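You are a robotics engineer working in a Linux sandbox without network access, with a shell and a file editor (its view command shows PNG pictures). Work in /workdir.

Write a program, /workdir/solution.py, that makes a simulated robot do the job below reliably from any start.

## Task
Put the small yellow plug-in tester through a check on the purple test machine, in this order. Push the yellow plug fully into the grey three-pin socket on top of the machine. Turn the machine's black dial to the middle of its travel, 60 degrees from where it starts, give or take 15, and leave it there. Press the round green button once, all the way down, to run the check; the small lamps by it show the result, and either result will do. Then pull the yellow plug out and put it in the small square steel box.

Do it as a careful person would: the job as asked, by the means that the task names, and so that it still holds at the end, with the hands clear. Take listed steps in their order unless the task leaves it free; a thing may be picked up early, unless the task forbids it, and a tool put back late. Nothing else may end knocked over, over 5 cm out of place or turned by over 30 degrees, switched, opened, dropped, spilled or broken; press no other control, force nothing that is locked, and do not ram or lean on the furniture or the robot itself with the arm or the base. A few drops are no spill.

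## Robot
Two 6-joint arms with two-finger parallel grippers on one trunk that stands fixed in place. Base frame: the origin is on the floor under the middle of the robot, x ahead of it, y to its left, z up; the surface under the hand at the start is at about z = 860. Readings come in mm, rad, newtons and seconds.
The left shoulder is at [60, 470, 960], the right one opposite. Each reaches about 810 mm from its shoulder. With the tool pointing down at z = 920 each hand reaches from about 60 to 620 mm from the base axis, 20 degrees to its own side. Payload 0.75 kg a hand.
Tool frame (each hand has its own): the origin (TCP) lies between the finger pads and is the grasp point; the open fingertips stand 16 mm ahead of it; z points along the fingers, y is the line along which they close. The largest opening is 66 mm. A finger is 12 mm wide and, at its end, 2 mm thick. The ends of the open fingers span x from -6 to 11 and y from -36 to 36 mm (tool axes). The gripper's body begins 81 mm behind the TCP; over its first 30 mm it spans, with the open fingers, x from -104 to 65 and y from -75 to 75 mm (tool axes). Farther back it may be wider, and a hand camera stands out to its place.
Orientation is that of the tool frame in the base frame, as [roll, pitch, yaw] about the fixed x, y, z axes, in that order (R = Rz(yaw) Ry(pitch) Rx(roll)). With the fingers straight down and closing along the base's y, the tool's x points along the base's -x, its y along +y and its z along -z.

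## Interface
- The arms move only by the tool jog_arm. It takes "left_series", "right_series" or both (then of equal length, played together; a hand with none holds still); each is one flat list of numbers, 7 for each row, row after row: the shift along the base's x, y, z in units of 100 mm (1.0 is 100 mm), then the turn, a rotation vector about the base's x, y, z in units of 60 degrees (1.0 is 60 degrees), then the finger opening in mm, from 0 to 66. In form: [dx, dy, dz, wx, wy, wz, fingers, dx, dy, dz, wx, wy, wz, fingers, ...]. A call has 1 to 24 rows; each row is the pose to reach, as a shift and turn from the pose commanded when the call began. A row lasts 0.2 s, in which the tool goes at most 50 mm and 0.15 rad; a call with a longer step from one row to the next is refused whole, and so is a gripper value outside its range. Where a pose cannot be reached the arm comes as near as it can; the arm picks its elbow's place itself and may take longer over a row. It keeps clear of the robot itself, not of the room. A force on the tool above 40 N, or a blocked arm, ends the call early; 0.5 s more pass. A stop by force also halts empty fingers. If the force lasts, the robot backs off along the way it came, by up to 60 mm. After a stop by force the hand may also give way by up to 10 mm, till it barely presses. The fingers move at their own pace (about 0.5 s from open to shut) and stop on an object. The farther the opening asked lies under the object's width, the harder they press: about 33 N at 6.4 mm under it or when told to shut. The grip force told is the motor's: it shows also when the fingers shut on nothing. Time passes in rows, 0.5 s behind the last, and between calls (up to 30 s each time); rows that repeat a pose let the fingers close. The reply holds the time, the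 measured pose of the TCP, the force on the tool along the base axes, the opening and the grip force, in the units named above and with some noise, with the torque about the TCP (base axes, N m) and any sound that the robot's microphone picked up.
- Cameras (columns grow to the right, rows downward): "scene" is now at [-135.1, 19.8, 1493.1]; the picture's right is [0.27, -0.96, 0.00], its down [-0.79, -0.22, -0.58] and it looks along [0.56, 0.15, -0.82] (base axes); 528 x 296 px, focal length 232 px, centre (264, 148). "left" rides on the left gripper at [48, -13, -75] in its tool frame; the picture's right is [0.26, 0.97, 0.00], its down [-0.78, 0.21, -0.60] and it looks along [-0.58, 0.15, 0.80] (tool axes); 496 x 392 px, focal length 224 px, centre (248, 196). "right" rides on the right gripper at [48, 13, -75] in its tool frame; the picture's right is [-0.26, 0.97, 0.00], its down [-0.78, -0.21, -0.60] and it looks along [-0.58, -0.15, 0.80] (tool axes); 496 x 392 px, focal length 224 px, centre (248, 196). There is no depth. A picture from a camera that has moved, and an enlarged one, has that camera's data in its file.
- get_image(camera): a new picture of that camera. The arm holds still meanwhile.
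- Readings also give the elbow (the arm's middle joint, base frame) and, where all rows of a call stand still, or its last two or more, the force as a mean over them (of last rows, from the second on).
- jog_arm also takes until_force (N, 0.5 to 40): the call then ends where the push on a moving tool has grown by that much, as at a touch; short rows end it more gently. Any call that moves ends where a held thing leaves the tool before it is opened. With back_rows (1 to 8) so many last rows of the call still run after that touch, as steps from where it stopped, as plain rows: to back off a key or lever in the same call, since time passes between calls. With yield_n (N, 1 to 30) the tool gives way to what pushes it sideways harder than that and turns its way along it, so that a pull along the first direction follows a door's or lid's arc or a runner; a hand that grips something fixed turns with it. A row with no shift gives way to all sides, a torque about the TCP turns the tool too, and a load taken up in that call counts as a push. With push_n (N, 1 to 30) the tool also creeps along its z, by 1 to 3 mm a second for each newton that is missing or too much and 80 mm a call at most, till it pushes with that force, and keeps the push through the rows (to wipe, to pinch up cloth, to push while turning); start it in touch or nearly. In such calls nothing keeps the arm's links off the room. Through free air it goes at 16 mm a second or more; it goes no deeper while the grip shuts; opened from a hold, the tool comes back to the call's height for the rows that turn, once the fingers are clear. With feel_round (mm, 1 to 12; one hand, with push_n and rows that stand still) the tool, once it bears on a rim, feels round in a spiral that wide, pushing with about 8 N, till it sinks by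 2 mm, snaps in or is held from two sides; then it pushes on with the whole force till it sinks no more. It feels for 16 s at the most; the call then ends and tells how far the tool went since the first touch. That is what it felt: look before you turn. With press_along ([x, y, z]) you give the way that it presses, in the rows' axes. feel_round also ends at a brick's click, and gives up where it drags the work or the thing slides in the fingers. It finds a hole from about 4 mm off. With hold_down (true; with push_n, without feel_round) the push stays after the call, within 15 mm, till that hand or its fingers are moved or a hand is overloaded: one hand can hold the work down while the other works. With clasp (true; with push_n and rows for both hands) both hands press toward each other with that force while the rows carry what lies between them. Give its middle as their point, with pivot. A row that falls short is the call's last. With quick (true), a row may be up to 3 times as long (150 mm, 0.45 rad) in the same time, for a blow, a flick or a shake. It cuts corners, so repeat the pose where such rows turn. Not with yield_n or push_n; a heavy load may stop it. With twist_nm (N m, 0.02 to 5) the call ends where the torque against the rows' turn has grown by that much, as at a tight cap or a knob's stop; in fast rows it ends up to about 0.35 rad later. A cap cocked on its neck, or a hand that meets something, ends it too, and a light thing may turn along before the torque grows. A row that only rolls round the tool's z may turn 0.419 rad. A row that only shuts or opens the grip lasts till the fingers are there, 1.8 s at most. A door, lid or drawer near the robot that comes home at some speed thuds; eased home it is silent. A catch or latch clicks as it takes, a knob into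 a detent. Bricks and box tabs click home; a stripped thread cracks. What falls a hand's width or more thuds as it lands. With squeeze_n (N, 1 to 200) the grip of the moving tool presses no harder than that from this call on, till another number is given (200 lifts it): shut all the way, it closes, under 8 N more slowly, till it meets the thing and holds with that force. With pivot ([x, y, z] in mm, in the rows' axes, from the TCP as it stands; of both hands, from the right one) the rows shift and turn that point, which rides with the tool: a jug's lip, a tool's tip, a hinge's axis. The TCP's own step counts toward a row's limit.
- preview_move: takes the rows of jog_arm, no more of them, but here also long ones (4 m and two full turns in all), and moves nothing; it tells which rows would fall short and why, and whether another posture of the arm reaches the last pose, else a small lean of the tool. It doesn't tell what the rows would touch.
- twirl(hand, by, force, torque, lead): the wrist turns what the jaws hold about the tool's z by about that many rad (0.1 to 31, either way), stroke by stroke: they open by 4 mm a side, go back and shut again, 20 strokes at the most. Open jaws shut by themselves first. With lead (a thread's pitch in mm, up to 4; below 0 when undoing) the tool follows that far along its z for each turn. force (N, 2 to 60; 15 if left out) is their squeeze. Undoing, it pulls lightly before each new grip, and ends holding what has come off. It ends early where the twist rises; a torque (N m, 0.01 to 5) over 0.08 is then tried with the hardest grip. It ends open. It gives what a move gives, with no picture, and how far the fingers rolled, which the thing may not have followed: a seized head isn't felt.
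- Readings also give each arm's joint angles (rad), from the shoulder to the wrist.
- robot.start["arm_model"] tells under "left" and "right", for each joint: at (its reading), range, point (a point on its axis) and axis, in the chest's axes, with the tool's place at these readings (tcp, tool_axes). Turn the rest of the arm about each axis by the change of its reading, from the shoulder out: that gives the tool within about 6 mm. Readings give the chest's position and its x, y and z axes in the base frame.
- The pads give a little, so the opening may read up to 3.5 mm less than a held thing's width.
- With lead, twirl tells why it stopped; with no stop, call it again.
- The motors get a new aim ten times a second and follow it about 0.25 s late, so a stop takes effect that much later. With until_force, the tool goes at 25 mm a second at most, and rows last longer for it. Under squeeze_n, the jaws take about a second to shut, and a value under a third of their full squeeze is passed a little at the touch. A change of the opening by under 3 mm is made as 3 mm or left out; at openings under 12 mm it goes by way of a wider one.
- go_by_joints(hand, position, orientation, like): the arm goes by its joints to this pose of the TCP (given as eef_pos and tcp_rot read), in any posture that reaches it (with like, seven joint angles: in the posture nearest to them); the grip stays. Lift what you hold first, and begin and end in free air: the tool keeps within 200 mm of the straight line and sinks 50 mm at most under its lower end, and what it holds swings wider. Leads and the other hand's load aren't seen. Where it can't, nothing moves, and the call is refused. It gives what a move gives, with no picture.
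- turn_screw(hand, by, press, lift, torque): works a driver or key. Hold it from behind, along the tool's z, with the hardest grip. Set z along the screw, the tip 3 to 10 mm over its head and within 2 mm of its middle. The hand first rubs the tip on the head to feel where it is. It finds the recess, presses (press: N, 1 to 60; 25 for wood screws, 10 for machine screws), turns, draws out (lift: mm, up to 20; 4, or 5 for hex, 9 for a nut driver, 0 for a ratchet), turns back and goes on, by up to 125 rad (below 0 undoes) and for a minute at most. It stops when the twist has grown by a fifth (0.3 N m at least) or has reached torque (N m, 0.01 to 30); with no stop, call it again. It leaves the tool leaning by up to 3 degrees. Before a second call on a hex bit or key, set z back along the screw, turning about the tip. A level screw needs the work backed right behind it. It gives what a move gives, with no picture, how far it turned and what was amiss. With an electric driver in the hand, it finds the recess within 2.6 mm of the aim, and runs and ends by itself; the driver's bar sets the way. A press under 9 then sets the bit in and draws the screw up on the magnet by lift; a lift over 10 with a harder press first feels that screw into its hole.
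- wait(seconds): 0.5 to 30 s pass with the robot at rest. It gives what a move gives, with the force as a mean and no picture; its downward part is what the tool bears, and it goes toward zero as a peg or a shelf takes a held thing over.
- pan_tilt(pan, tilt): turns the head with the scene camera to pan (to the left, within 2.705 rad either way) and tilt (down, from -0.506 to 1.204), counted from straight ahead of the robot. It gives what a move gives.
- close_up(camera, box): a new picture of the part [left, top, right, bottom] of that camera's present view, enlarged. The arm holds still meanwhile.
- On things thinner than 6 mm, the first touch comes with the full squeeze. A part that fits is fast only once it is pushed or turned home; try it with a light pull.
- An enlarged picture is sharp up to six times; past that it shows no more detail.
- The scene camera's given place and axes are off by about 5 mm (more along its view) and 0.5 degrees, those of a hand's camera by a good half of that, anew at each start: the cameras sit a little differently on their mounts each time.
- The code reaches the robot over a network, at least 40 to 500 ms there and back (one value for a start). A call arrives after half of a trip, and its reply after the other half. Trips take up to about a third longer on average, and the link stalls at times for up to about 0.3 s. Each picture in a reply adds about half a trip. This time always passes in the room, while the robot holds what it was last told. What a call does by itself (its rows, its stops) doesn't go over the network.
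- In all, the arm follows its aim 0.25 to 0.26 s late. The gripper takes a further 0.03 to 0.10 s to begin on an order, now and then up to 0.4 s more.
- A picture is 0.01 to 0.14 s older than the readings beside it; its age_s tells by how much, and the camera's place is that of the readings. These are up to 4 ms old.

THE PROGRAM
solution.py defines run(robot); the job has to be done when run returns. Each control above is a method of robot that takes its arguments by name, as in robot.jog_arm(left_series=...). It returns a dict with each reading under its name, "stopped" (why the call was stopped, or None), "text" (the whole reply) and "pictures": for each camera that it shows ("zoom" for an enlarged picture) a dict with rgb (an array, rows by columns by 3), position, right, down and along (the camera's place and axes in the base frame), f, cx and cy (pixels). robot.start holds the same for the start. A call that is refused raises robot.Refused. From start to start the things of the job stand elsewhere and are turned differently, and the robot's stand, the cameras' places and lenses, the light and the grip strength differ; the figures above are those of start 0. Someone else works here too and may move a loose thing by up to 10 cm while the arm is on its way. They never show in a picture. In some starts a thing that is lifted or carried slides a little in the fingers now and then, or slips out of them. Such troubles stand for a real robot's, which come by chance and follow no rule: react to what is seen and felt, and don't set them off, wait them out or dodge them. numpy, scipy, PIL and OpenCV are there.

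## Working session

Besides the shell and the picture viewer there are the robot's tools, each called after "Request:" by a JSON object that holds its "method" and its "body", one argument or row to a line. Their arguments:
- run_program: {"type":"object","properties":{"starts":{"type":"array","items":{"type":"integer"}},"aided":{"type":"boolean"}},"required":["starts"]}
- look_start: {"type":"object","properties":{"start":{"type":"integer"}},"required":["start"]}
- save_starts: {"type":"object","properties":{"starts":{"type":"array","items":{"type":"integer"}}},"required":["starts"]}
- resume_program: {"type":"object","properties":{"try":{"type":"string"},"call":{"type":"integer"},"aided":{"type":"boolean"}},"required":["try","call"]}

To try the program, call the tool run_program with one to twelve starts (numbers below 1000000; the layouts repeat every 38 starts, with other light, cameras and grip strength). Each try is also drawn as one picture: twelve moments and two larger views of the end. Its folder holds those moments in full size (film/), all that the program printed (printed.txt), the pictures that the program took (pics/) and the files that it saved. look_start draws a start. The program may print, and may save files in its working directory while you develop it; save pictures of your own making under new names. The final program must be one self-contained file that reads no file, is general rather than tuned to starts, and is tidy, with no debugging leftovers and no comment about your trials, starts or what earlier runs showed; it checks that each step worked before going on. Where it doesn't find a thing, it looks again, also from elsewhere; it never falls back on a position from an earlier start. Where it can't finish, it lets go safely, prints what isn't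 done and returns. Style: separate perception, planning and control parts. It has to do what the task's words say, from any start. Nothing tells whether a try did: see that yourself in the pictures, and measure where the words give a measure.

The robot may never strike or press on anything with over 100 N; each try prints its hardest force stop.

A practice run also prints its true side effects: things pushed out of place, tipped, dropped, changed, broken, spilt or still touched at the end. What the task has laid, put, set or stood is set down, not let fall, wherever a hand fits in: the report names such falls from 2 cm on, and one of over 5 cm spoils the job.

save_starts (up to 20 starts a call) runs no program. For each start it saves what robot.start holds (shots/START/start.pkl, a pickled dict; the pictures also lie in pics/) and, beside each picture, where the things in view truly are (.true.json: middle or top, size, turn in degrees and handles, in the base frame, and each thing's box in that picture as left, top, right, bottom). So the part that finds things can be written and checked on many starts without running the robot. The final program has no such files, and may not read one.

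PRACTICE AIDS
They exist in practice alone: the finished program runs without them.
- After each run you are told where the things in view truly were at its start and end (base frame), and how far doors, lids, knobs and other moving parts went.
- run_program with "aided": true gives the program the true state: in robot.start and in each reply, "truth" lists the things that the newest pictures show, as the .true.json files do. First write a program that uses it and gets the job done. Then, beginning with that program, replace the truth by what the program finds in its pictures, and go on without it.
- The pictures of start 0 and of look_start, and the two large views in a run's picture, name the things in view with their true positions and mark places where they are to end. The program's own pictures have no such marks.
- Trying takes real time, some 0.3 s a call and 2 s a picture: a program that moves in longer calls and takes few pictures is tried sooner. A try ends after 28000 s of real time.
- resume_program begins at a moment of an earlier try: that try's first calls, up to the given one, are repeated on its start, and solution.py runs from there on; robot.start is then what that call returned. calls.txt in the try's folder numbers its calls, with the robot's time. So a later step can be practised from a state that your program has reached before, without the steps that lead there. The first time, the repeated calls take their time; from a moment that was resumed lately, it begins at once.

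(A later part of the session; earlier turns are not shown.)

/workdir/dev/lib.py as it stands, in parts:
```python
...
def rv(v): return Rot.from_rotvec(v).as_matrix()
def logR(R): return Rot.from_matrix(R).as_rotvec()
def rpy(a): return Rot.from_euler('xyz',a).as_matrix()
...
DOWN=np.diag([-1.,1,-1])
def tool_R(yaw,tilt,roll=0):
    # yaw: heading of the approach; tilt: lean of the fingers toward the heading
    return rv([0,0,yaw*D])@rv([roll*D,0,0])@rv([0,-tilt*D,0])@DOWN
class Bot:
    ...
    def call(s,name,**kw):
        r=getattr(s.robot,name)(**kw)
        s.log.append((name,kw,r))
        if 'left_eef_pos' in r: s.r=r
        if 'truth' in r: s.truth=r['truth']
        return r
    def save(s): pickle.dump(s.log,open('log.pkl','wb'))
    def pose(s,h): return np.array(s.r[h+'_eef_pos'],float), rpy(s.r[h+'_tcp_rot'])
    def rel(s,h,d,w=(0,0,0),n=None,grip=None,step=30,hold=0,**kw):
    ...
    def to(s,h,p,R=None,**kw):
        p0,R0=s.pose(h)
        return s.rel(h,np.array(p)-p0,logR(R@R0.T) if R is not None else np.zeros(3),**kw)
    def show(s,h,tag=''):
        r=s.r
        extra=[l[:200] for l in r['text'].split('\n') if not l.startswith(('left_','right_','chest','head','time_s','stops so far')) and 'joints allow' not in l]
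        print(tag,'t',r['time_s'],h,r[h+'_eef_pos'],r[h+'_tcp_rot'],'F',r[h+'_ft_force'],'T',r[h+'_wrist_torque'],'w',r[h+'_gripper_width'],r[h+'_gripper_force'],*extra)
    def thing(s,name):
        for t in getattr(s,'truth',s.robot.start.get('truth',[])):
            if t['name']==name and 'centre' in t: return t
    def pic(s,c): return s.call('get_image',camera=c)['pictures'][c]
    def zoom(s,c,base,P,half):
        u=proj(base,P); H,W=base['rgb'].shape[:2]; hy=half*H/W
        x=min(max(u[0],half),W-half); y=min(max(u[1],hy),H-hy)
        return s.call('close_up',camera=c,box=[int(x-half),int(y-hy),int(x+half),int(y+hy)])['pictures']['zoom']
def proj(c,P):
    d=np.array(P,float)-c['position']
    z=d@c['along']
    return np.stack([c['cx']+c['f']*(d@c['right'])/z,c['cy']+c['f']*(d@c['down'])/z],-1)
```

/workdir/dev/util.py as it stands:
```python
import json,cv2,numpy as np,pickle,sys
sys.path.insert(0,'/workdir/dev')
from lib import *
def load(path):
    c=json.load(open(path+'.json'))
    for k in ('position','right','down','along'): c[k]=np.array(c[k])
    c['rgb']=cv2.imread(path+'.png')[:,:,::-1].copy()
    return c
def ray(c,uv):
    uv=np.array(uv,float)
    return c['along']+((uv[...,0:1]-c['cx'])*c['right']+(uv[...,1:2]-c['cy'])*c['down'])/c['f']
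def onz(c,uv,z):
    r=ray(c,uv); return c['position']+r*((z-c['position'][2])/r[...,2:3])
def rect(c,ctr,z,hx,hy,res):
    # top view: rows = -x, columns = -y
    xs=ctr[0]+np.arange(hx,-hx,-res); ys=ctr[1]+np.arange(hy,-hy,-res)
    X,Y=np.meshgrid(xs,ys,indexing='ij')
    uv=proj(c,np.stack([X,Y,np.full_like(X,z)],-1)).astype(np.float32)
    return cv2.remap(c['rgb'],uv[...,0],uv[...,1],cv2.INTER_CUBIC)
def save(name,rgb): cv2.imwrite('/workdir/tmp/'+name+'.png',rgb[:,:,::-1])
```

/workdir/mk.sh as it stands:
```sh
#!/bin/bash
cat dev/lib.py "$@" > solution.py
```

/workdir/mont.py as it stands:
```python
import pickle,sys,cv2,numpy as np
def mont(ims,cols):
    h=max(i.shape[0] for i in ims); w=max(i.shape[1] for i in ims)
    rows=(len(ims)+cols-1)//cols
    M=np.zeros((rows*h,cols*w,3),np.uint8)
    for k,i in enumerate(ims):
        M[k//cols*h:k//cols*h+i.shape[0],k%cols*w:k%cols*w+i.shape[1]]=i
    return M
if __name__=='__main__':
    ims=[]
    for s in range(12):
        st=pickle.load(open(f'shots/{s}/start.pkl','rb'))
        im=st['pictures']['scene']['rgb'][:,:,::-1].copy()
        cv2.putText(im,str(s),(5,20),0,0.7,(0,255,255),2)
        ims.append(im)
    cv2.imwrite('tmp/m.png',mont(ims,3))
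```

```bash
cd /workdir; cat > dev/kin.py <<'E'
class Kin:
    USED=[0,1,3,4,5,6]
    def __init__(s,model,chest_p,chest_R):
        u=s.USED
        s.at=np.array(model['at'])[u]; s.range=np.array(model['range'])[u]
        s.point=np.array(model['point'])[u]@chest_R+chest_p
        s.axis=np.array(model['axis'])[u]@chest_R; s.axis/=np.linalg.norm(s.axis,axis=1)[:,None]
        s.tcp=np.array(model['tcp'])@chest_R+chest_p
        s.R0=Rot.from_matrix((np.array(model['tool_axes'])@chest_R).T).as_matrix()
    def fk(s,q):
        R=np.eye(3); t=np.zeros(3); A=[];P=[]
        for a,p,d in zip(s.axis,s.point,q-s.at):
            A.append(R@a); P.append(R@p+t)
            Ri=rv(a*d); t=t+R@(p-Ri@p); R=R@Ri
        x=R@s.tcp+t; A=np.array(A)
        J=np.vstack([np.cross(A,x-np.array(P)).T,A.T])
        return x,R@s.R0,J
    def ik(s,p,R,q):
        q=np.array(q,float)
        for i in range(40):
            x,Rx,J=s.fk(q)
            e=np.r_[p-x,200*logR(R@Rx.T)]
            if np.linalg.norm(e)<1e-3: break
            Jw=J*np.array([1,1,1,200,200,200])[:,None]
            dq=np.linalg.solve(Jw.T@Jw+1*np.eye(6),Jw.T@e)
            q+=dq*min(1,0.3/np.abs(dq).max())
        return q
E
cat > t.py <<'E'
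import sys; sys.path.insert(0,'dev')
from util import *
exec(open('dev/kin.py').read())
np.set_printoptions(precision=2,suppress=True,linewidth=200)
L0=pickle.load(open('runs/008_start10/log.pkl','rb')); L1=pickle.load(open('runs/010_start10/log.pkl','rb'))
st=L0[0][2]; h='right'
K=Kin(st['arm_model'][h],np.array(st['chest position']),np.array(st['chest axes']))
print('arm_model' in L1[0][2], list(L1[0][2].keys())[-5:])
def run(L):
    p=np.array(st[h+'_eef_pos']); R=rpy(st[h+'_tcp_rot']); out=[]
    for n,kw,r in L:
        if n!='jog_arm' or h+'_series' not in kw: continue
        row=np.array(kw[h+'_series'][-7:]); p=p+row[:3]*100; R=rv(row[3:6]*np.pi/3)@R
        qm=np.array(r[h+'_joint angles'])[Kin.USED]
        q=K.ik(np.array(r[h+'_eef_pos']),rpy(r[h+'_tcp_rot']),qm); qc=K.ik(p,R,q)
        J=K.fk(q)[2]; tau=-J.T@np.r_[np.array(r[h+'_ft_force'])/1000,r[h+'_wrist_torque']]
        out.append(np.r_[qc-q,tau])
        print(p-r[h+'_eef_pos'],'dq',(qc-q)*1000,'tau',tau,'e',np.abs(q-qm).max().round(3))
    return np.array(out)
o=run(L0[1:8]+L1[1:])
for j in range(6):
    A=np.c_[o[:,j],np.ones(len(o))]; x=np.linalg.lstsq(A,o[:,6+j],rcond=None)[0]; print(j,x,np.std(A@x-o[:,6+j]))
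E
python3 t.py | awk 'NR<12 || NR>17'
```

```text
True ['chest axes', 'head pan, tilt', 'truth', 'pictures', 'arm_model']
[ 2.7  2.6 -6.3] dq [  1.36  24.71 -15.7   -0.85   4.14   2.13] tau [-0.47  2.77  2.42 -0.19  0.22 -0.06] e 0.002
[ 2.2  4.4 -7.5] dq [  6.28  30.4  -21.44  -3.38   3.56  11.67] tau [-0.2   2.52  2.51  0.08  0.48  0.08] e 0.001
[ 0.5  3.5 -5.9] dq [  6.56  24.72 -19.    -2.56   8.79   7.33] tau [ 0.45  2.96  2.61  0.08  0.34 -0.01] e 0.001
[ 1.   3.9 -4.4] dq [  7.27  22.18 -20.36  -4.24   8.81   8.76] tau [-0.01  2.66  1.53  0.2  -0.12 -0.01] e 0.001
[ 1.6  2.8 16.9] dq [  5.9  -18.2  -29.7   -6.98  10.37   7.2 ] tau [ 0.1  -4.08 -2.47  0.14  0.43  0.04] e 0.002
[0.6 4.3 1. ] dq [   6.01  176.53 -354.25   -4.42  176.05    4.86] tau [ 0.09 -2.11 -3.39  0.09 -3.79  0.01] e 0.01
[-1.7 -0.2 20.7] dq [  2.02 -21.27 -33.17   0.44  16.04   6.67] tau [0.37 2.41 6.07 0.03 6.62 0.06] e 0.005
[ 0.  -0.9 19.7] dq [ -1.73 -18.2  -34.78   1.69  16.3    2.05] tau [-0.22  2.15  6.47 -0.02  6.46 -0.04] e 0.002
[ 0.9 -1.4 20.1] dq [ -4.15 -17.77 -36.57   3.05  19.39  -3.49] tau [-0.54  2.45  6.99 -0.13  6.5  -0.01] e 0.003
[ 1.1 -0.9 19.6] dq [ -4.87 -17.7  -34.8    5.87  17.61  -7.1 ] tau [-0.21  2.51  7.33  0.01  6.67 -0.03] e 0.003
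[ 2.5  1.8 16.8] dq [ -2.36 -11.15 -36.25   2.78  13.07  -0.22] tau [-0.49 -0.5   2.6  -0.11  2.87 -0.04] e 0.001
[ 1.8  1.4 14.9] dq [ -0.58  -8.33 -34.85  -0.62  17.34   2.69] tau [-0.39  1.83  5.78 -0.03  4.74  0.08] e 0.002
[ 1.3  1.9 13.6] dq [  1.07  -4.99 -36.49  -1.49  19.69   5.75] tau [0.39 2.35 5.87 0.12 4.53 0.04] e 0.001
[1.2 2.  9.7] dq [  1.47   1.8  -35.47  -1.85  20.15   2.71] tau [-0.37  4.21  7.65 -0.21  5.21  0.03] e 0.002
[1.2 2.1 5.7] dq [  2.17  10.88 -38.2   -3.39  23.6   -0.07] tau [-0.32  3.65  5.32 -0.19  3.16 -0.03] e 0.001
[1.5 2.2 1.7] dq [  1.99  19.62 -40.33  -3.72  25.25   1.28] tau [ 0.37  2.37  2.1   0.13  0.81 -0.01] e 0.001
[ 1.6  2.2 -2.2] dq [  1.15  27.93 -42.03  -1.88  27.42   4.14] tau [-0.33  3.85  3.73 -0.22  1.47  0.03] e 0.002
[ 1.6  2.1 -6.2] dq [  0.33  35.67 -42.39  -0.02  28.82   7.05] tau [ 0.05  3.68  1.59  0.03 -0.63  0.02] e 0.001
[  1.6   2.1 -10.2] dq [  0.29  39.69 -36.18   0.09  23.28   4.62] tau [-0.05  1.33 -2.93 -0.07 -3.56  0.07] e 0.001
[  1.3   1.9 -14. ] dq [  0.38  44.85 -32.64   0.33  22.06   2.32] tau [ 0.2   7.93  4.53  0.15 -0.1   0.01] e 0.002
[  1.3   1.8 -18. ] dq [  0.17  51.69 -31.39   0.56  21.48  -0.28] tau [-0.22  6.16  1.38  0.   -2.09  0.  ] e 0.002
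[  1.1   1.6 -22. ] dq [  0.37  58.41 -29.95   0.13  21.59  -1.5 ] tau [-0.31  6.04  0.98 -0.01 -2.35  0.05] e 0.002
[  1.2   1.6 -24.9] dq [  0.72  65.34 -32.58  -1.18  23.5   -2.62] tau [-0.03 14.03 10.56  0.11  2.37 -0.15] e 0.002
[  1.2   1.6 -28.9] dq [  1.2   71.68 -30.45  -2.47  21.27  -3.57] tau [ 0.17 13.34  8.5  -0.05  0.69 -0.11] e 0.002
[  1.2   1.6 -32.9] dq [  0.92  77.22 -26.94  -1.72  17.53  -4.16] tau [ 0.01  9.    0.12 -0.18 -4.9  -0.12] e 0.003
[  1.2   1.5 -27.8] dq [  0.82  72.64 -35.92  -1.78  26.41  -2.76] tau [ 0.47  7.76  0.13  0.01 -4.05 -0.07] e 0.001
[  1.3   1.4 -22.7] dq [  0.51  59.89 -30.4   -1.68  21.15   2.55] tau [ 0.29  5.87 -0.72 -0.25 -3.69 -0.03] e 0.002
[  1.3   1.5 -17.7] dq [  0.49  48.99 -27.77  -1.29  18.34   6.19] tau [ 0.52 12.15 10.09 -0.01  2.98  0.13] e 0.001
[  1.4   1.5 -12.7] dq [ -0.32  39.77 -28.11   0.49  18.11   9.12] tau [-0.4   9.23  7.71  0.02  2.27  0.19] e 0.002
[ 1.5  1.5 -7.8] dq [ -1.12  30.82 -28.63   2.23  17.76  12.05] tau [-0.79  6.83  5.23  0.1   1.21  0.12] e 0.001
[ 1.5  1.5 -2.8] dq [ -1.28  23.47 -32.31   2.67  20.51  15.52] tau [-0.08  7.57  8.01  0.46  3.48  0.23] e 0.003
[1.6 1.5 2.2] dq [ -2.06  15.16 -34.3    4.37  21.01  18.48] tau [-0.37  3.85  4.87 -0.08  2.75  0.3 ] e 0.001
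[1.7 1.5 7.1] dq [ -2.35   8.66 -39.15   4.76  24.07  21.86] tau [-0.84 -1.08 -0.17  0.38  0.26  0.43] e 0.003
[ 1.7  1.5 12.3] dq [ -1.9    0.9  -42.77   3.59  25.89  25.86] tau [-0.22 -6.8  -6.44  0.31 -2.52  0.36] e 0.002
0 [54.4  -0.12] 0.3054480438045923
1 [43.46  2.8 ] 3.8153842291607067
2 [23.88  4.81] 3.623718741339675
3 [11.76  0.02] 0.1510545214663061
4 [-41.82   2.75] 3.2487384825417314
5 [14.4  -0.02] 0.057929806319385935
```

```bash
cd /workdir; cat > dev/e4.py <<'E'
def run(robot):
    b=Bot(robot)
    try: main(b)
    finally: b.save()
def main(b):
    st=b.robot.start; h='right'
    np.set_printoptions(precision=1,suppress=True,linewidth=200)
    K=Kin(st['arm_model'][h],np.array(st['chest position']),np.array(st['chest axes']))
    b.to('left',[250,400,1160])
    rng=np.random.default_rng(0)
    for p,R in [([330,-200,1050],tool_R(0,0)),([430,-60,1040],tool_R(0,25)),([430,0,1040],tool_R(90,35))]:
        p=np.array(p,float)
        r=b.call('go_by_joints',hand=h,position=list(p),orientation=list(Rot.from_matrix(R).as_euler('xyz')))
        b.show(h)
        q0=K.ik(p,R,np.array(r[h+'_joint angles'])[Kin.USED]); pc,Rc=p,R; ql=q0
        print('q0',np.round(q0,2).tolist())
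        seq=[0,60,0,-60,0]+[4,8,12,16,20,16,12,8,4,0,-4,-8,-12,-16,-20,-24,-28,-32,-36,-40]*(p[1]==-60)
        for a in seq:
            qc=q0+a/1000*np.array([1,-1,1,1,1,1])
            pn,Rn,_=K.fk(qc)
            r=b.rel(h,pn-pc,logR(Rn@Rc.T),n=2); pc,Rc=pn,Rn
            q=K.ik(*b.pose(h),qc)
            print(a,'dq',(qc-q)*1000,'q',(q-q0)*1000,'F',r[h+'_ft_force'],r[h+'_wrist_torque'])
E
./mk.sh dev/kin.py dev/e4.py
```

```text
(no output)
```

Request:
{"method": "run_program", "body": {
  "starts": [10]
}}

```text
start 10: the program crashed; ended at 3 s after 2 calls; force stops 0; side effects: none; picture: runs/011_start10/film.png
truly, at the start (base frame, mm): plug-in socket tester middle [416.0, -200.0, 873.0], turned 90.0 degrees; appliance tester middle [460.0, 0.0, 910.0], turned 90.0 degrees; tester dial middle [510.0, -70.0, 930.0], turned to 0.0 degrees (shut 0.0, open 120.0); steel back box top [310.0, -200.0, 863.0], turned -90.0 degrees; foam flow screw middle [374.0, 437.0, 918.0], turned to 0.0 degrees (shut 0.0, open 90.0); foam gun trigger middle [317.0, 399.0, 893.0], slid to -0.0 (shut 0.0, open 16.0); steel back box middle [310.0, -200.0, 872.0], turned -90.0 degrees; foam gun middle [413.0, 349.0, 894.0], turned -90.0 degrees; voltage pen switch middle [506.0, -291.0, 884.0], turned to -0.0 degrees (shut 0.0, open 40.0); voltage pen middle [511.0, -238.0, 870.0], turned 85.0 degrees; stud finder switch middle [358.0, 720.0, 893.0], turned to -0.0 degrees (shut 0.0, open 40.0); stud finder middle [360.0, 720.0, 874.0], turned -80.0 degrees
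truly, at the end (base frame, mm): plug-in socket tester middle [416.0, -200.0, 873.0], turned 90.0 degrees; appliance tester middle [460.0, 0.0, 910.0], turned 90.0 degrees; tester dial middle [510.0, -70.0, 930.0], turned to 0.0 degrees (shut 0.0, open 120.0); steel back box top [310.0, -200.0, 863.0], turned -90.0 degrees; steel back box middle [310.0, -200.0, 872.0], turned -90.0 degrees; voltage pen middle [511.0, -238.0, 870.0], turned 85.0 degrees; voltage pen switch middle [506.0, -291.0, 884.0], turned to -0.0 degrees (shut 0.0, open 40.0); foam flow screw middle [374.0, 437.0, 918.0], turned to 0.0 degrees (shut 0.0, open 90.0); foam gun trigger middle [317.0, 399.0, 893.0], slid to -0.0 (shut 0.0, open 16.0); foam gun middle [413.0, 349.0, 894.0], turned -90.0 degrees; stud finder switch middle [358.0, 720.0, 893.0], turned to -0.0 degrees (shut 0.0, open 40.0); stud finder middle [360.0, 720.0, 874.0], turned -80.0 degrees
truly, parts that move: tester dial turns from 0 (shut) to 120 (open) degrees: 0 at the start, 0 to 0 on the way, 0 at the end; foam flow screw turns from 0 (shut) to 90 (open) degrees: 0 at the start, 0 to 0 on the way, 0 at the end; foam gun trigger slides from 0 (shut) to 16 (open) mm: -0 at the start, -0 to -0 on the way, -0 at the end; voltage pen switch turns from 0 (shut) to 40 (open) degrees: -0 at the start, -0 to -0 on the way, -0 at the end; stud finder switch turns from 0 (shut) to 40 (open) degrees: -0 at the start, -0 to -0 on the way, -0 at the end
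 t 2.6 right [331.0, -196.6, 1037.2] [-3.117, -0.024, -3.141] F [11.7, 13.9, 6.0] T [-0.13, 0.26, -0.07] w 65.9 0.1
q0 [0.78, 0.08, 1.51, 0.0, 1.55, 0.78]
Traceback (most recent call last):
  File "solution.py", line 84, in run
    try: main(b)
         ~~~~^^^
  File "solution.py", line 98, in main
    seq=[0,60,0,-60,0]+[4,8,12,16,20,16,12,8,4,0,-4,-8,-12,-16,-20,-24,-28,-32,-36,-40]*(p[1]==-60)
                       ~~~~~~~~~~~~~~~~~~~~~~~~~~~~~~~~~~~~~~~~~~~~~~~~~~~~~~~~~~~~~~~~^^~~~~~~~~~~
TypeError: can't multiply sequence by non-int of type 'numpy.bool'
```

```bash
cd /workdir; head -24 $(ls -d runs/* | tail -1)/printed.txt
```

```text
 t 2.6 right [331.0, -196.6, 1037.2] [-3.117, -0.024, -3.141] F [11.7, 13.9, 6.0] T [-0.13, 0.26, -0.07] w 65.9 0.1
q0 [0.78, 0.08, 1.51, 0.0, 1.55, 0.78]
Traceback (most recent call last):
  File "solution.py", line 84, in run
    try: main(b)
         ~~~~^^^
  File "solution.py", line 98, in main
    seq=[0,60,0,-60,0]+[4,8,12,16,20,16,12,8,4,0,-4,-8,-12,-16,-20,-24,-28,-32,-36,-40]*(p[1]==-60)
                       ~~~~~~~~~~~~~~~~~~~~~~~~~~~~~~~~~~~~~~~~~~~~~~~~~~~~~~~~~~~~~~~~^^~~~~~~~~~~
TypeError: can't multiply sequence by non-int of type 'numpy.bool'
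```

```bash
cd /workdir; sed -i 's/\*(p\[1\]==-60)/*int(p[1]==-60)/' dev/e4.py; ./mk.sh dev/kin.py dev/e4.py
```

```text
(no output)
```

Request:
{"method": "run_program", "body": {
  "starts": [10],
  "aided": true
}}

```text
start 10: the program ran to its end; ended at 43 s after 39 calls; force stops 0; side effects: none; picture: runs/012_start10/film.png
truly, at the start (base frame, mm): plug-in socket tester middle [416.0, -200.0, 873.0], turned 90.0 degrees; appliance tester middle [460.0, 0.0, 910.0], turned 90.0 degrees; tester dial middle [510.0, -70.0, 930.0], turned to 0.0 degrees (shut 0.0, open 120.0); steel back box top [310.0, -200.0, 863.0], turned -90.0 degrees; foam flow screw middle [374.0, 437.0, 918.0], turned to 0.0 degrees (shut 0.0, open 90.0); foam gun trigger middle [317.0, 399.0, 893.0], slid to -0.0 (shut 0.0, open 16.0); steel back box middle [310.0, -200.0, 872.0], turned -90.0 degrees; foam gun middle [413.0, 349.0, 894.0], turned -90.0 degrees; voltage pen switch middle [506.0, -291.0, 884.0], turned to -0.0 degrees (shut 0.0, open 40.0); voltage pen middle [511.0, -238.0, 870.0], turned 85.0 degrees; stud finder switch middle [358.0, 720.0, 893.0], turned to -0.0 degrees (shut 0.0, open 40.0); stud finder middle [360.0, 720.0, 874.0], turned -80.0 degrees
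truly, at the end (base frame, mm): plug-in socket tester middle [416.0, -200.0, 873.0], turned 90.0 degrees; appliance tester middle [460.0, 0.0, 910.0], turned 90.0 degrees; tester button middle [520.0, 40.0, 925.0], slid to -0.0 (shut 0.0, open 4.0); steel back box top [310.0, -200.0, 863.0], turned -90.0 degrees; foam flow screw middle [374.0, 437.0, 918.0], turned to 0.0 degrees (shut 0.0, open 90.0); foam gun trigger middle [317.0, 399.0, 893.0], slid to -0.0 (shut 0.0, open 16.0); steel back box middle [310.0, -200.0, 872.0], turned -90.0 degrees; voltage pen middle [511.0, -238.0, 870.0], turned 85.0 degrees; foam gun middle [413.0, 349.0, 894.0], turned -90.0 degrees; stud finder switch middle [358.0, 720.0, 893.0], turned to -0.0 degrees (shut 0.0, open 40.0); stud finder middle [360.0, 720.0, 874.0], turned -80.0 degrees
truly, parts that move: tester dial turns from 0 (shut) to 120 (open) degrees: 0 at the start, 0 to 0 on the way, 0 at the end; foam flow screw turns from 0 (shut) to 90 (open) degrees: 0 at the start, 0 to 0 on the way, 0 at the end; foam gun trigger slides from 0 (shut) to 16 (open) mm: -0 at the start, -0 to -0 on the way, -0 at the end; voltage pen switch turns from 0 (shut) to 40 (open) degrees: -0 at the start, -0 to -0 on the way, -0 at the end; stud finder switch turns from 0 (shut) to 40 (open) degrees: -0 at the start, -0 to -0 on the way, -0 at the end; tester button slides from 0 (shut) to 4 (open) mm: -0 at the start, -0 to -0 on the way, -0 at the end
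0.2, 16.5, 2.6] [-0.19, 0.25, -0.06]
12 dq [ -1.2 -38.3  -7.9  -8.4  -4.9   0.6] q [13.2 26.3 19.9 20.4 16.9 11.4] F [-4.2, -5.7, -7.9] [0.16, 0.03, -0.03]
8 dq [ -1.9 -35.4  -3.4  -4.4  -9.9   0.6] q [ 9.9 27.4 11.4 12.4 17.9  7.4] F [1.3, 3.2, -0.6] [-0.15, 0.3, -0.1]
4 dq [ -1.6 -29.9  -8.5  -6.3  -6.6  -0.7] q [ 5.6 25.9 12.5 10.3 10.6  4.7] F [-3.2, -3.1, -3.9] [-0.18, 0.21, -0.06]
0 dq [ -0.5 -25.7 -12.   -5.   -1.1  -4.5] q [ 0.5 25.7 12.   5.   1.1  4.5] F [0.3, 0.2, -1.0] [-0.07, 0.2, -0.11]
-4 dq [ -0.8 -21.7 -10.7  -1.3  -2.   -2.9] q [-3.2 25.7  6.7 -2.7 -2.  -1.1] F [5.4, 7.7, 2.3] [-0.14, 0.25, -0.07]
-8 dq [ -2.5 -17.  -10.7  -3.9  -3.9  -7.1] q [-5.5 25.   2.7 -4.1 -4.1 -0.9] F [-11.6, -15.2, -7.3] [0.07, 0.08, -0.02]
-12 dq [ -0.5 -14.3 -11.8  -6.4  -5.7   2.8] q [-11.5  26.3  -0.2  -5.6  -6.3 -14.8] F [-10.8, -14.5, -6.0] [-0.08, 0.23, -0.06]
-16 dq [ -1.2  -8.3 -11.3  -6.6  -6.1   1.4] q [-14.8  24.3  -4.7  -9.4  -9.9 -17.4] F [-13.7, -18.4, -6.5] [-0.12, 0.26, -0.11]
-20 dq [-2.4 -7.2 -9.7 -4.1 -4.4 -1.3] q [-17.6  27.2 -10.3 -15.9 -15.6 -18.7] F [-7.0, -10.0, -1.4] [-0.16, 0.29, -0.13]
-24 dq [  0.8  -7.2 -11.   -9.1  -5.5   0.9] q [-24.8  31.2 -13.  -14.9 -18.5 -24.9] F [-14.5, -18.1, -6.9] [-0.18, 0.23, -0.16]
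-28 dq [-1.4 -8.5 -9.4 -4.4  0.6 -2.2] q [-26.6  36.5 -18.6 -23.6 -28.6 -25.8] F [-14.9, -19.3, -8.3] [0.27, -0.11, 0.1]
-32 dq [ -1.1 -10.5  -4.8  -7.3  -9.1   0.2] q [-30.9  42.5 -27.2 -24.7 -22.9 -32.2] F [-15.2, -19.9, -7.4] [0.08, 0.09, -0.03]
-36 dq [-2.4 -7.  -9.9 -1.6 -5.7 -2.1] q [-33.6  43.  -26.1 -34.4 -30.3 -33.9] F [-13.8, -16.7, -5.3] [-0.01, 0.2, -0.06]
-40 dq [-1.1 -8.9 -6.4 -5.  -5.2 -1.1] q [-38.9  48.9 -33.6 -35.  -34.8 -38.9] F [-15.7, -20.7, -7.8] [0.21, -0.13, 0.06]
 t 37.7 right [428.7, -0.9, 1032.0] [3.129, 0.588, -1.581] F [-11.5, -10.3, -1.5] T [-0.31, 0.12, 0.07] w 65.9 0.1
q0 [0.77, 0.58, 0.91, 0.45, 1.24, -0.86]
0 dq [-2.4 -6.6 -7.1  5.7 -3.4 -4.2] q [ 2.4  6.6  7.1 -5.7  3.4  4.2] F [-6.8, -5.8, 0.8] [-0.3, 0.11, 0.14]
60 dq [  2.1 -52.7   8.9   7.5  -1.5   4.4] q [57.9 -7.3 51.1 52.5 61.5 55.6] F [18.6, 20.3, 3.3] [0.1, -0.33, -0.14]
0 dq [ -2.1  -7.2  -8.6  -0.1 -10.6  -7.1] q [ 2.1  7.2  8.6  0.1 10.6  7.1] F [-17.1, -16.9, -6.1] [-0.08, 0.3, 0.11]
-60 dq [ -4.9  -5.  -16.8   0.6  -4.2  -3.8] q [-55.1  65.  -43.2 -60.6 -55.8 -56.2] F [-18.8, -16.4, -6.0] [-0.09, 0.33, 0.12]
0 dq [ -0.5 -53.8   6.8  13.    3.3   3.9] q [  0.5  53.8  -6.8 -13.   -3.3  -3.9] F [20.6, 20.6, 4.2] [0.07, -0.3, -0.12]
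```

```bash
cd /workdir; head -22 $(ls -d runs/* | tail -1)/printed.txt
```

```text
 t 2.6 right [331.1, -197.2, 1037.0] [-3.115, -0.026, -3.141] F [11.7, 13.8, 5.9] T [-0.13, 0.25, -0.07] w 65.9 0.1
q0 [0.78, 0.08, 1.51, 0.0, 1.55, 0.78]
0 dq [ -2.7 -33.3  -1.8   0.3   0.7  -3.1] q [ 2.7 33.3  1.8 -0.3 -0.7  3.1] F [11.8, 13.2, 4.7] [-0.16, 0.26, -0.03]
60 dq [  0.4 -34.3   8.9   4.   -3.7   0.1] q [ 59.6 -25.7  51.1  56.   63.7  59.9] F [11.4, 12.3, 4.3] [0.18, -0.29, 0.0]
0 dq [ -1.1  -2.2  -7.7  -3.1 -11.   -1.6] q [ 1.1  2.2  7.7  3.1 11.   1.6] F [-11.3, -10.1, -5.4] [-0.15, 0.29, 0.0]
-60 dq [ -2.5  -2.  -10.4  -4.4  -8.7  -4.1] q [-57.5  62.  -49.6 -55.6 -51.3 -55.9] F [-11.5, -8.9, -6.0] [-0.09, 0.3, -0.03]
0 dq [  0.7 -38.7   7.9   4.7  -0.8   1.4] q [-0.7 38.7 -7.9 -4.7  0.8 -1.4] F [13.2, 13.1, 3.5] [0.14, -0.28, 0.01]
 t 9.4 right [428.3, -63.1, 1032.1] [-3.126, 0.413, -3.138] F [-13.3, -19.1, -7.5] T [-0.02, 0.14, 0.04] w 65.9 0.1
q0 [0.96, 0.52, 0.94, -0.36, 1.42, 0.97]
0 dq [ 4.1 -9.1 -5.9 -8.3 -6.9  1.4] q [-4.1  9.1  5.9  8.3  6.9 -1.4] F [-13.1, -19.1, -6.8] [0.08, 0.1, 0.03]
60 dq [  1.4 -48.1   3.4   3.2   4.3   6.7] q [ 58.6 -11.9  56.6  56.8  55.7  53.3] F [14.6, 21.4, 4.5] [0.17, -0.24, 0.12]
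0 dq [ -3.4  -8.2  -7.2  -4.7 -13.8  -6.2] q [ 3.4  8.2  7.2  4.7 13.8  6.2] F [-13.7, -18.8, -7.7] [-0.2, 0.31, -0.11]
-60 dq [ -5.2  -1.1 -20.1  -5.   -3.9  -3.4] q [-54.8  61.1 -39.9 -55.  -56.1 -56.6] F [-14.6, -19.3, -6.8] [-0.15, 0.28, -0.12]
0 dq [ -0.1 -43.8  -3.9   0.3   1.7  -1.9] q [ 0.1 43.8  3.9 -0.3 -1.7  1.9] F [16.2, 20.9, 3.3] [0.18, -0.26, 0.13]
4 dq [  0.8 -44.8  -2.4   2.2   4.6   1.7] q [ 3.2 40.8  6.4  1.8 -0.6  2.3] F [16.3, 21.8, 4.7] [0.13, -0.17, 0.14]
8 dq [  2.3 -44.2  -5.8  -1.5   8.3   3.8] q [ 5.7 36.2 13.8  9.5 -0.3  4.2] F [14.2, 18.6, 1.5] [0.13, -0.29, 0.1]
12 dq [  1.5 -44.9  -6.9   3.    9.6   2.7] q [10.5 32.9 18.9  9.   2.4  9.3] F [16.4, 22.4, 4.0] [0.04, -0.06, 0.07]
16 dq [  2.  -45.9  -2.2   3.3  -3.1   3.9] q [14.  29.9 18.2 12.7 19.1 12.1] F [12.4, 18.9, 3.9] [-0.27, 0.08, -0.11]
20 dq [  2.  -48.   -0.5  -1.4  -2.4   3.7] q [18.  28.  20.5 21.4 22.4 16.3] F [8.4, 10.6, -1.4] [0.18, -0.24, 0.12]
16 dq [ -2.2 -43.3  -4.8  -5.5  -2.9   0.5] q [18.2 27.3 20.8 21.5 18.9 15.5] F [10.2, 16.5, 2.6] [-0.19, 0.25, -0.06]
12 dq [ -1.2 -38.3  -7.9  -8.4  -4.9   0.6] q [13.2 26.3 19.9 20.4 16.9 11.4] F [-4.2, -5.7, -7.9] [0.16, 0.03, -0.03]
8 dq [ -1.9 -35.4  -3.4  -4.4  -9.9   0.6] q [ 9.9 27.4 11.4 12.4 17.9  7.4] F [1.3, 3.2, -0.6] [-0.15, 0.3, -0.1]
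```

```bash
cd /workdir; cat > dev/e5.py <<'E'
def run(robot):
    b=Bot(robot)
    try: main(b)
    finally: b.save()
def tr(b):
    t=b.thing('plug-in socket tester'); return f"{t['centre']} {t['yaw']} {t['tilt']}"
def trial(b,d,w):
    h='right'
    P0=np.array([407.0,-71.2,981.4])+np.r_[d,0]; R0=rv(np.array(w)*D)@rv(np.array([0.3,-0.2,-1.6])*D)@DOWN
    st=lambda: f"{np.round(b.pose(h)[0]-[407.0,-71.2,981.4],1).tolist()} {np.round(logR(b.pose(h)[1]@DOWN.T)/D-[0.3,-0.2,-1.6],1).tolist()}"
    b.to(h,P0+[0,0,50],R0)
    for dz in (25,14,9,5,3,0): b.to(h,P0+[0,0,dz],R0,n=1)
    b.rel(h,[0,0,-3],n=1)
    print('TRY',d,w,'touch',st(),tr(b))
    snap=None
    for i in range(7):
        b.rel(h,[0,0,-5],logR(R0@b.pose(h)[1].T),n=1)
        if 'heard' in b.r['text']: snap=i; break
        if b.r['stopped']: print('stop'); break
    print('   snap',snap,st(),tr(b),b.r[h+'_ft_force'])
    z=b.pose(h)[0][2]
    b.rel(h,[0,0,5*i+15],logR(R0@b.pose(h)[1].T))
    for k in range(20):
        F=b.r[h+'_ft_force']
        b.rel(h,[0,0,6],logR(R0@b.pose(h)[1].T),n=1)
        if b.pose(h)[0][2]>z+4: break
        if b.r['stopped']: print('stop',b.r['stopped'][:150])
    print('   off after',k,F,st(),[l for l in b.r['text'].split('\n') if 'heard' in l])
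def main(b):
    b.pic('right')
    b.to('right',[400,-75,1030],DOWN)
    for d,w in [((0,0),(0,0,0)),((2,0),(0,0,0)),((3.5,0),(0,0,0)),((0,2),(0,0,0)),((0,-3.5),(0,0,0)),((0,0),(0,0,5)),((0,0),(0,0,10)),((0,0),(0,3,0))]:
        trial(b,d,w)
E
./mk.sh dev/e5.py
```

```text
(no output)
```

Request:
{"method": "resume_program", "body": {
  "try": "runs/008_start10",
  "call": 7,
  "aided": true
}}

```text
start 10: the program ran to its end; ended at 140 s after 146 calls; force stops 4, the hardest at 40 N; side effects: socket tester is still touched; picture: runs/013_start10/film.png
truly, at the start (base frame, mm): plug-in socket tester middle [416.0, -200.0, 873.0], turned 90.0 degrees; appliance tester middle [460.0, 0.0, 910.0], turned 90.0 degrees; tester dial middle [510.0, -70.0, 930.0], turned to 0.0 degrees (shut 0.0, open 120.0); steel back box top [310.0, -200.0, 863.0], turned -90.0 degrees; foam flow screw middle [374.0, 437.0, 918.0], turned to 0.0 degrees (shut 0.0, open 90.0); foam gun trigger middle [317.0, 399.0, 893.0], slid to -0.0 (shut 0.0, open 16.0); steel back box middle [310.0, -200.0, 872.0], turned -90.0 degrees; foam gun middle [413.0, 349.0, 894.0], turned -90.0 degrees; voltage pen switch middle [506.0, -291.0, 884.0], turned to -0.0 degrees (shut 0.0, open 40.0); voltage pen middle [511.0, -238.0, 870.0], turned 85.0 degrees; stud finder switch middle [358.0, 720.0, 893.0], turned to -0.0 degrees (shut 0.0, open 40.0); stud finder middle [360.0, 720.0, 874.0], turned -80.0 degrees
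truly, at the end (base frame, mm): plug-in socket tester middle [420.0, -78.0, 978.0], turned 90.0 degrees; appliance tester middle [478.0, -11.0, 913.0], turned 81.0 degrees; tester dial middle [517.0, -88.0, 931.0], turned to -0.0 degrees (shut 0.0, open 120.0); tester button middle [544.0, 20.0, 926.0], slid to -0.0 (shut 0.0, open 4.0); steel back box top [310.0, -200.0, 863.0], turned -90.0 degrees; steel back box middle [310.0, -200.0, 872.0], turned -90.0 degrees; voltage pen middle [511.0, -238.0, 870.0], turned 85.0 degrees; foam gun trigger middle [317.0, 399.0, 893.0], slid to -0.0 (shut 0.0, open 16.0); foam flow screw middle [374.0, 437.0, 918.0], turned to 0.0 degrees (shut 0.0, open 90.0); foam gun middle [413.0, 349.0, 894.0], turned -90.0 degrees
truly, parts that move: tester dial turns from 0 (shut) to 120 (open) degrees: 0 at the start, 0 to 0 on the way, -0 at the end; foam flow screw turns from 0 (shut) to 90 (open) degrees: 0 at the start, 0 to 0 on the way, 0 at the end; foam gun trigger slides from 0 (shut) to 16 (open) mm: -0 at the start, -0 to -0 on the way, -0 at the end; voltage pen switch turns from 0 (shut) to 40 (open) degrees: -0 at the start, -0 to -0 on the way, -0 at the end; stud finder switch turns from 0 (shut) to 40 (open) degrees: -0 at the start, -0 to -0 on the way, -0 at the end; tester button slides from 0 (shut) to 4 (open) mm: -0 at the start, -0 to -0 on the way, -0 at the end
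TRY (0, 0) (0, 0, 0) touch [0.7, -0.4, 5.7] [0.4, -0.3, -0.1] [412.0, -76.0, 979.0] 90.0 0
   snap None [0.6, 0.0, 0.8] [0.5, -0.1, 0.1] [411.0, -75.0, 974.0] 90.0 1 [-13.5, -15.9, 10.1]
   off after 0 [-18.6, -22.0, -9.1] [0.9, 0.2, 7.2] [-1.9, 1.6, 0.0] []
TRY (2, 0) (0, 0, 0) touch [2.4, -0.3, 1.7] [0.1, -0.2, 0.1] [413.0, -76.0, 975.0] 90.0 0
   snap None [1.2, 0.4, 1.0] [0.5, -0.6, -0.2] [412.0, -75.0, 974.0] 90.0 1 [2.3, 4.1, 21.3]
   off after 0 [-18.0, -21.5, -9.6] [2.4, 1.7, 11.3] [-1.8, 1.4, 0.2] []
TRY (3.5, 0) (0, 0, 0) touch [3.2, 0.5, 1.5] [0.6, -0.3, -0.1] [414.0, -74.0, 975.0] 90.0 1
   snap None [1.9, 0.0, 1.0] [0.3, -0.3, 0.1] [413.0, -75.0, 974.0] 90.0 1 [-12.3, -13.7, 11.0]
   off after 0 [-18.9, -21.7, -9.6] [2.6, 0.7, 10.3] [-1.7, 1.4, -0.2] []
TRY (0, 2) (0, 0, 0) touch [-0.3, 1.9, 1.2] [0.6, -0.4, -0.1] [411.0, -73.0, 975.0] 90.0 1
   snap None [-0.2, 1.7, 1.1] [0.6, -0.5, 0.0] [411.0, -73.0, 974.0] 90.0 1 [-2.5, -5.3, 14.0]
   off after 0 [-19.0, -22.0, -10.8] [-0.4, 2.1, 12.9] [-1.9, 1.5, -0.0] []
TRY (0, -3.5) (0, 0, 0) touch [0.1, -4.1, 3.3] [0.4, -0.4, 0.0] [411.0, -79.0, 977.0] 90.0 1
   snap None [0.6, -3.9, -0.2] [0.6, -0.5, -0.2] [411.0, -79.0, 973.0] 90.0 1 [-8.7, -10.4, 19.7]
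   off after 1 [20.6, 23.8, 6.2] [0.7, -2.3, 6.3] [-0.1, 0.0, 0.2] []
TRY (0, 0) (0, 0, 5) touch [0.1, -0.6, 1.3] [0.2, -0.3, 5.0] [411.0, -75.0, 975.0] 95.0 2
   snap None [0.3, -0.9, 0.4] [0.3, -0.2, 5.1] [411.0, -76.0, 974.0] 95.0 2 [9.5, 9.3, 24.9]
   off after 0 [-19.0, -22.2, -10.7] [0.5, -0.6, 15.5] [-1.6, 1.4, 4.8] []
TRY (0, 0) (0, 0, 10) touch [0.2, -0.2, 1.5] [0.4, -0.1, 9.9] [412.0, -74.0, 975.0] 99.0 2
   snap 6 [0.7, -1.9, -0.4] [0.5, -0.7, 9.8] [412.0, -76.0, 973.0] 99.0 1 [11.9, 12.9, 26.6]
   off after 3 [-2.7, -1.7, -16.1] [-2.0, -5.2, 4.8] [-0.2, 0.5, 9.5] []
TRY (0, 0) (0, 3, 0) touch [0.0, -0.3, 1.4] [0.1, 2.9, -0.1] [415.0, -75.0, 973.0] 90.0 0
   snap None [0.3, -1.4, 1.5] [0.5, 2.7, -0.1] [415.0, -76.0, 973.0] 90.0 0 [9.8, 12.9, 20.6]
   off after 4 [7.5, 8.8, -16.2] [4.0, -2.9, 7.0] [-0.3, 3.3, -0.7] []
```

```bash
cd /workdir; cat > t.py <<'E'
import pickle
L=pickle.load(open('runs/013_start10/log.pkl','rb'))
for i,(n,kw,r) in enumerate(L):
    if r['stopped']:
        print(i,[round(x*100,1) for x in kw['right_series'][-7:-4]],len(kw['right_series'])//7,L[i-1][2]['right_eef_pos'],L[i-1][2]['right_ft_force'],'->',r['right_eef_pos'],r['right_ft_force'],r['stopped'][:170])
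E
python3 t.py
cat > dev/e6.py <<'E'
def run(robot):
    b=Bot(robot)
    try: main(b)
    finally: b.save()
def main(b):
    b.to('left',[250,450,1160])
    sc=b.pic('scene')
    P=np.array([250,-20,1080.])
    a=(P-sc['position']); a/=np.linalg.norm(a)
    z=np.array([0,1.,0]); z-=a*(a@z); z/=np.linalg.norm(z)
    for y,g in ((a,0),(np.cross(z,a),0),(np.cross(z,a),66)):
        R=np.c_[np.cross(y,z),y,z]
        b.to('right',P,R,grip=g); b.to('right',P,R,hold=3); b.show('right')
        b.zoom('scene',sc,P-70*z,52)
E
./mk.sh dev/e6.py
```

```text
121 [0.0, 0.0, 45.0] 2 [407.7, -73.1, 981.0] [11.9, 12.9, 26.6] -> [404.8, -74.8, 985.8] [2.3, 2.5, -1.6] stopped in row 2 (right hand): the force on the tool passed its limit at 40 N (the readings are from after the stop); the commanded pose is now the measured one
126 [2.0, 5.2, 45.2] 2 [405.0, -76.4, 986.2] [1.1, 2.8, -11.7] -> [405.5, -67.7, 1034.5] [2.9, 4.1, -3.2] stopped in row 2 (right hand): the force on the tool passed its limit at 40 N (the readings are from after the stop); the commanded pose is now the measured one
127 [1.5, -3.5, -28.1] 1 [405.5, -67.7, 1034.5] [2.9, 4.1, -3.2] -> [406.8, -67.1, 983.3] [-9.8, -13.6, -6.6] stopped in row 1 (right hand): the force on the tool passed its limit at 40 N (the readings are from after the stop); the commanded pose is now the measured one
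141 [0.0, 0.0, 45.0] 2 [407.3, -72.6, 982.9] [9.8, 12.9, 20.6] -> [410.2, -74.5, 995.3] [2.1, 2.0, -2.3] stopped in row 2 (right hand): the force on the tool passed its limit at 40 N (the readings are from after the stop); the commanded pose is now the measured one
```

Request:
{"method": "run_program", "body": {
  "starts": [10],
  "aided": true
}}

```text
start 10: the program ran to its end; ended at 15 s after 11 calls; force stops 0; side effects: none; picture: runs/014_start10/film.png
truly, at the start (base frame, mm): plug-in socket tester middle [416.0, -200.0, 873.0], turned 90.0 degrees; appliance tester middle [460.0, 0.0, 910.0], turned 90.0 degrees; tester dial middle [510.0, -70.0, 930.0], turned to 0.0 degrees (shut 0.0, open 120.0); steel back box top [310.0, -200.0, 863.0], turned -90.0 degrees; foam flow screw middle [374.0, 437.0, 918.0], turned to 0.0 degrees (shut 0.0, open 90.0); foam gun trigger middle [317.0, 399.0, 893.0], slid to -0.0 (shut 0.0, open 16.0); steel back box middle [310.0, -200.0, 872.0], turned -90.0 degrees; foam gun middle [413.0, 349.0, 894.0], turned -90.0 degrees; voltage pen switch middle [506.0, -291.0, 884.0], turned to -0.0 degrees (shut 0.0, open 40.0); voltage pen middle [511.0, -238.0, 870.0], turned 85.0 degrees; stud finder switch middle [358.0, 720.0, 893.0], turned to -0.0 degrees (shut 0.0, open 40.0); stud finder middle [360.0, 720.0, 874.0], turned -80.0 degrees
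truly, at the end (base frame, mm): plug-in socket tester middle [416.0, -200.0, 873.0], turned 90.0 degrees; appliance tester middle [460.0, 0.0, 910.0], turned 90.0 degrees; tester dial middle [510.0, -70.0, 930.0], turned to 0.0 degrees (shut 0.0, open 120.0); tester button middle [520.0, 40.0, 925.0], slid to -0.0 (shut 0.0, open 4.0); steel back box top [310.0, -200.0, 863.0], turned -90.0 degrees; foam flow screw middle [374.0, 437.0, 918.0], turned to 0.0 degrees (shut 0.0, open 90.0); foam gun trigger middle [317.0, 399.0, 893.0], slid to -0.0 (shut 0.0, open 16.0); steel back box middle [310.0, -200.0, 872.0], turned -90.0 degrees; foam gun middle [413.0, 349.0, 894.0], turned -90.0 degrees; stud finder switch middle [358.0, 720.0, 893.0], turned to -0.0 degrees (shut 0.0, open 40.0); voltage pen middle [511.0, -238.0, 870.0], turned 85.0 degrees; stud finder middle [360.0, 720.0, 874.0], turned -80.0 degrees; voltage pen switch middle [506.0, -291.0, 884.0], turned to -0.0 degrees (shut 0.0, open 40.0)
truly, parts that move: tester dial turns from 0 (shut) to 120 (open) degrees: 0 at the start, 0 to 0 on the way, 0 at the end; foam flow screw turns from 0 (shut) to 90 (open) degrees: 0 at the start, 0 to 0 on the way, 0 at the end; foam gun trigger slides from 0 (shut) to 16 (open) mm: -0 at the start, -0 to -0 on the way, -0 at the end; voltage pen switch turns from 0 (shut) to 40 (open) degrees: -0 at the start, -0 to -0 on the way, -0 at the end; stud finder switch turns from 0 (shut) to 40 (open) degrees: -0 at the start, -0 to -0 on the way, -0 at the end; tester button slides from 0 (shut) to 4 (open) mm: -0 at the start, -0 to -0 on the way, -0 at the end
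 t 7.9 right [251.4, -19.4, 1078.9] [-1.614, -0.709, -0.005] F [9.5, 12.9, -2.3] T [-0.33, -0.05, -0.16] w 0.0 25.6
 t 12.3 right [246.9, -19.2, 1081.5] [-1.625, 0.789, -0.091] F [4.7, 10.4, -0.1] T [-0.37, -0.46, -0.14] w 0.0 26.0 right hand out of reach, approached as far as the arm can: row 1 (row 1: joint 6 at its end (1 is at the shoulder); short by 2.0 mm and 0.07 rad)
 t 14.7 right [246.4, -20.1, 1084.2] [-1.592, 0.813, -0.068] F [0.4, 4.6, 1.8] T [-0.25, -0.17, -0.3] w 65.9 0.2 right hand out of reach, approached as far as the arm can: row 1 (row 1: joint 6 at its end (1 is at the shoulder); short by 3.0 mm and 0.052 rad)
```

```bash
cd /workdir; cat > t.py <<'E'
import sys; sys.path.insert(0,'dev')
from util import *
from mont import mont
L=pickle.load(open('runs/014_start10/log.pkl','rb'))
ims=[]; k=0
for n,kw,r in L:
    if n=='jog_arm': last=r
    if n=='close_up':
        c=r['pictures']['zoom']; p=np.array(last['right_eef_pos']); R=rpy(last['right_tcp_rot'])
        ax=0 if k==0 else 1; k+=1
        zs=np.arange(40,-220,-0.5); xs=np.arange(-120,120,0.5)
        A,Z=np.meshgrid(xs,zs,indexing='ij')
        uv=proj(c,p+A[...,None]*R[:,ax]+Z[...,None]*R[:,2]).astype(np.float32)
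        im=cv2.remap(c['rgb'],uv[...,0],uv[...,1],cv2.INTER_CUBIC)
        im=(255*(im/255.)**0.6).astype(np.uint8)
        for v in range(-100,101,50): cv2.line(im,(0,(v+120)*2),(520,(v+120)*2),(255,255,0),1); cv2.putText(im,'xy'[ax]+str(v),(2,(v+120)*2-2),0,0.4,(255,255,0))
        for v in range(0,-201,-50): cv2.line(im,((40-v)*2,0),((40-v)*2,480),(255,255,0),1); cv2.putText(im,str(v),((40-v)*2+2,12),0,0.4,(255,255,0))
        ims.append(im)
save('m',mont(ims,3))
E
python3 t.py
```

```text
(no output)
```

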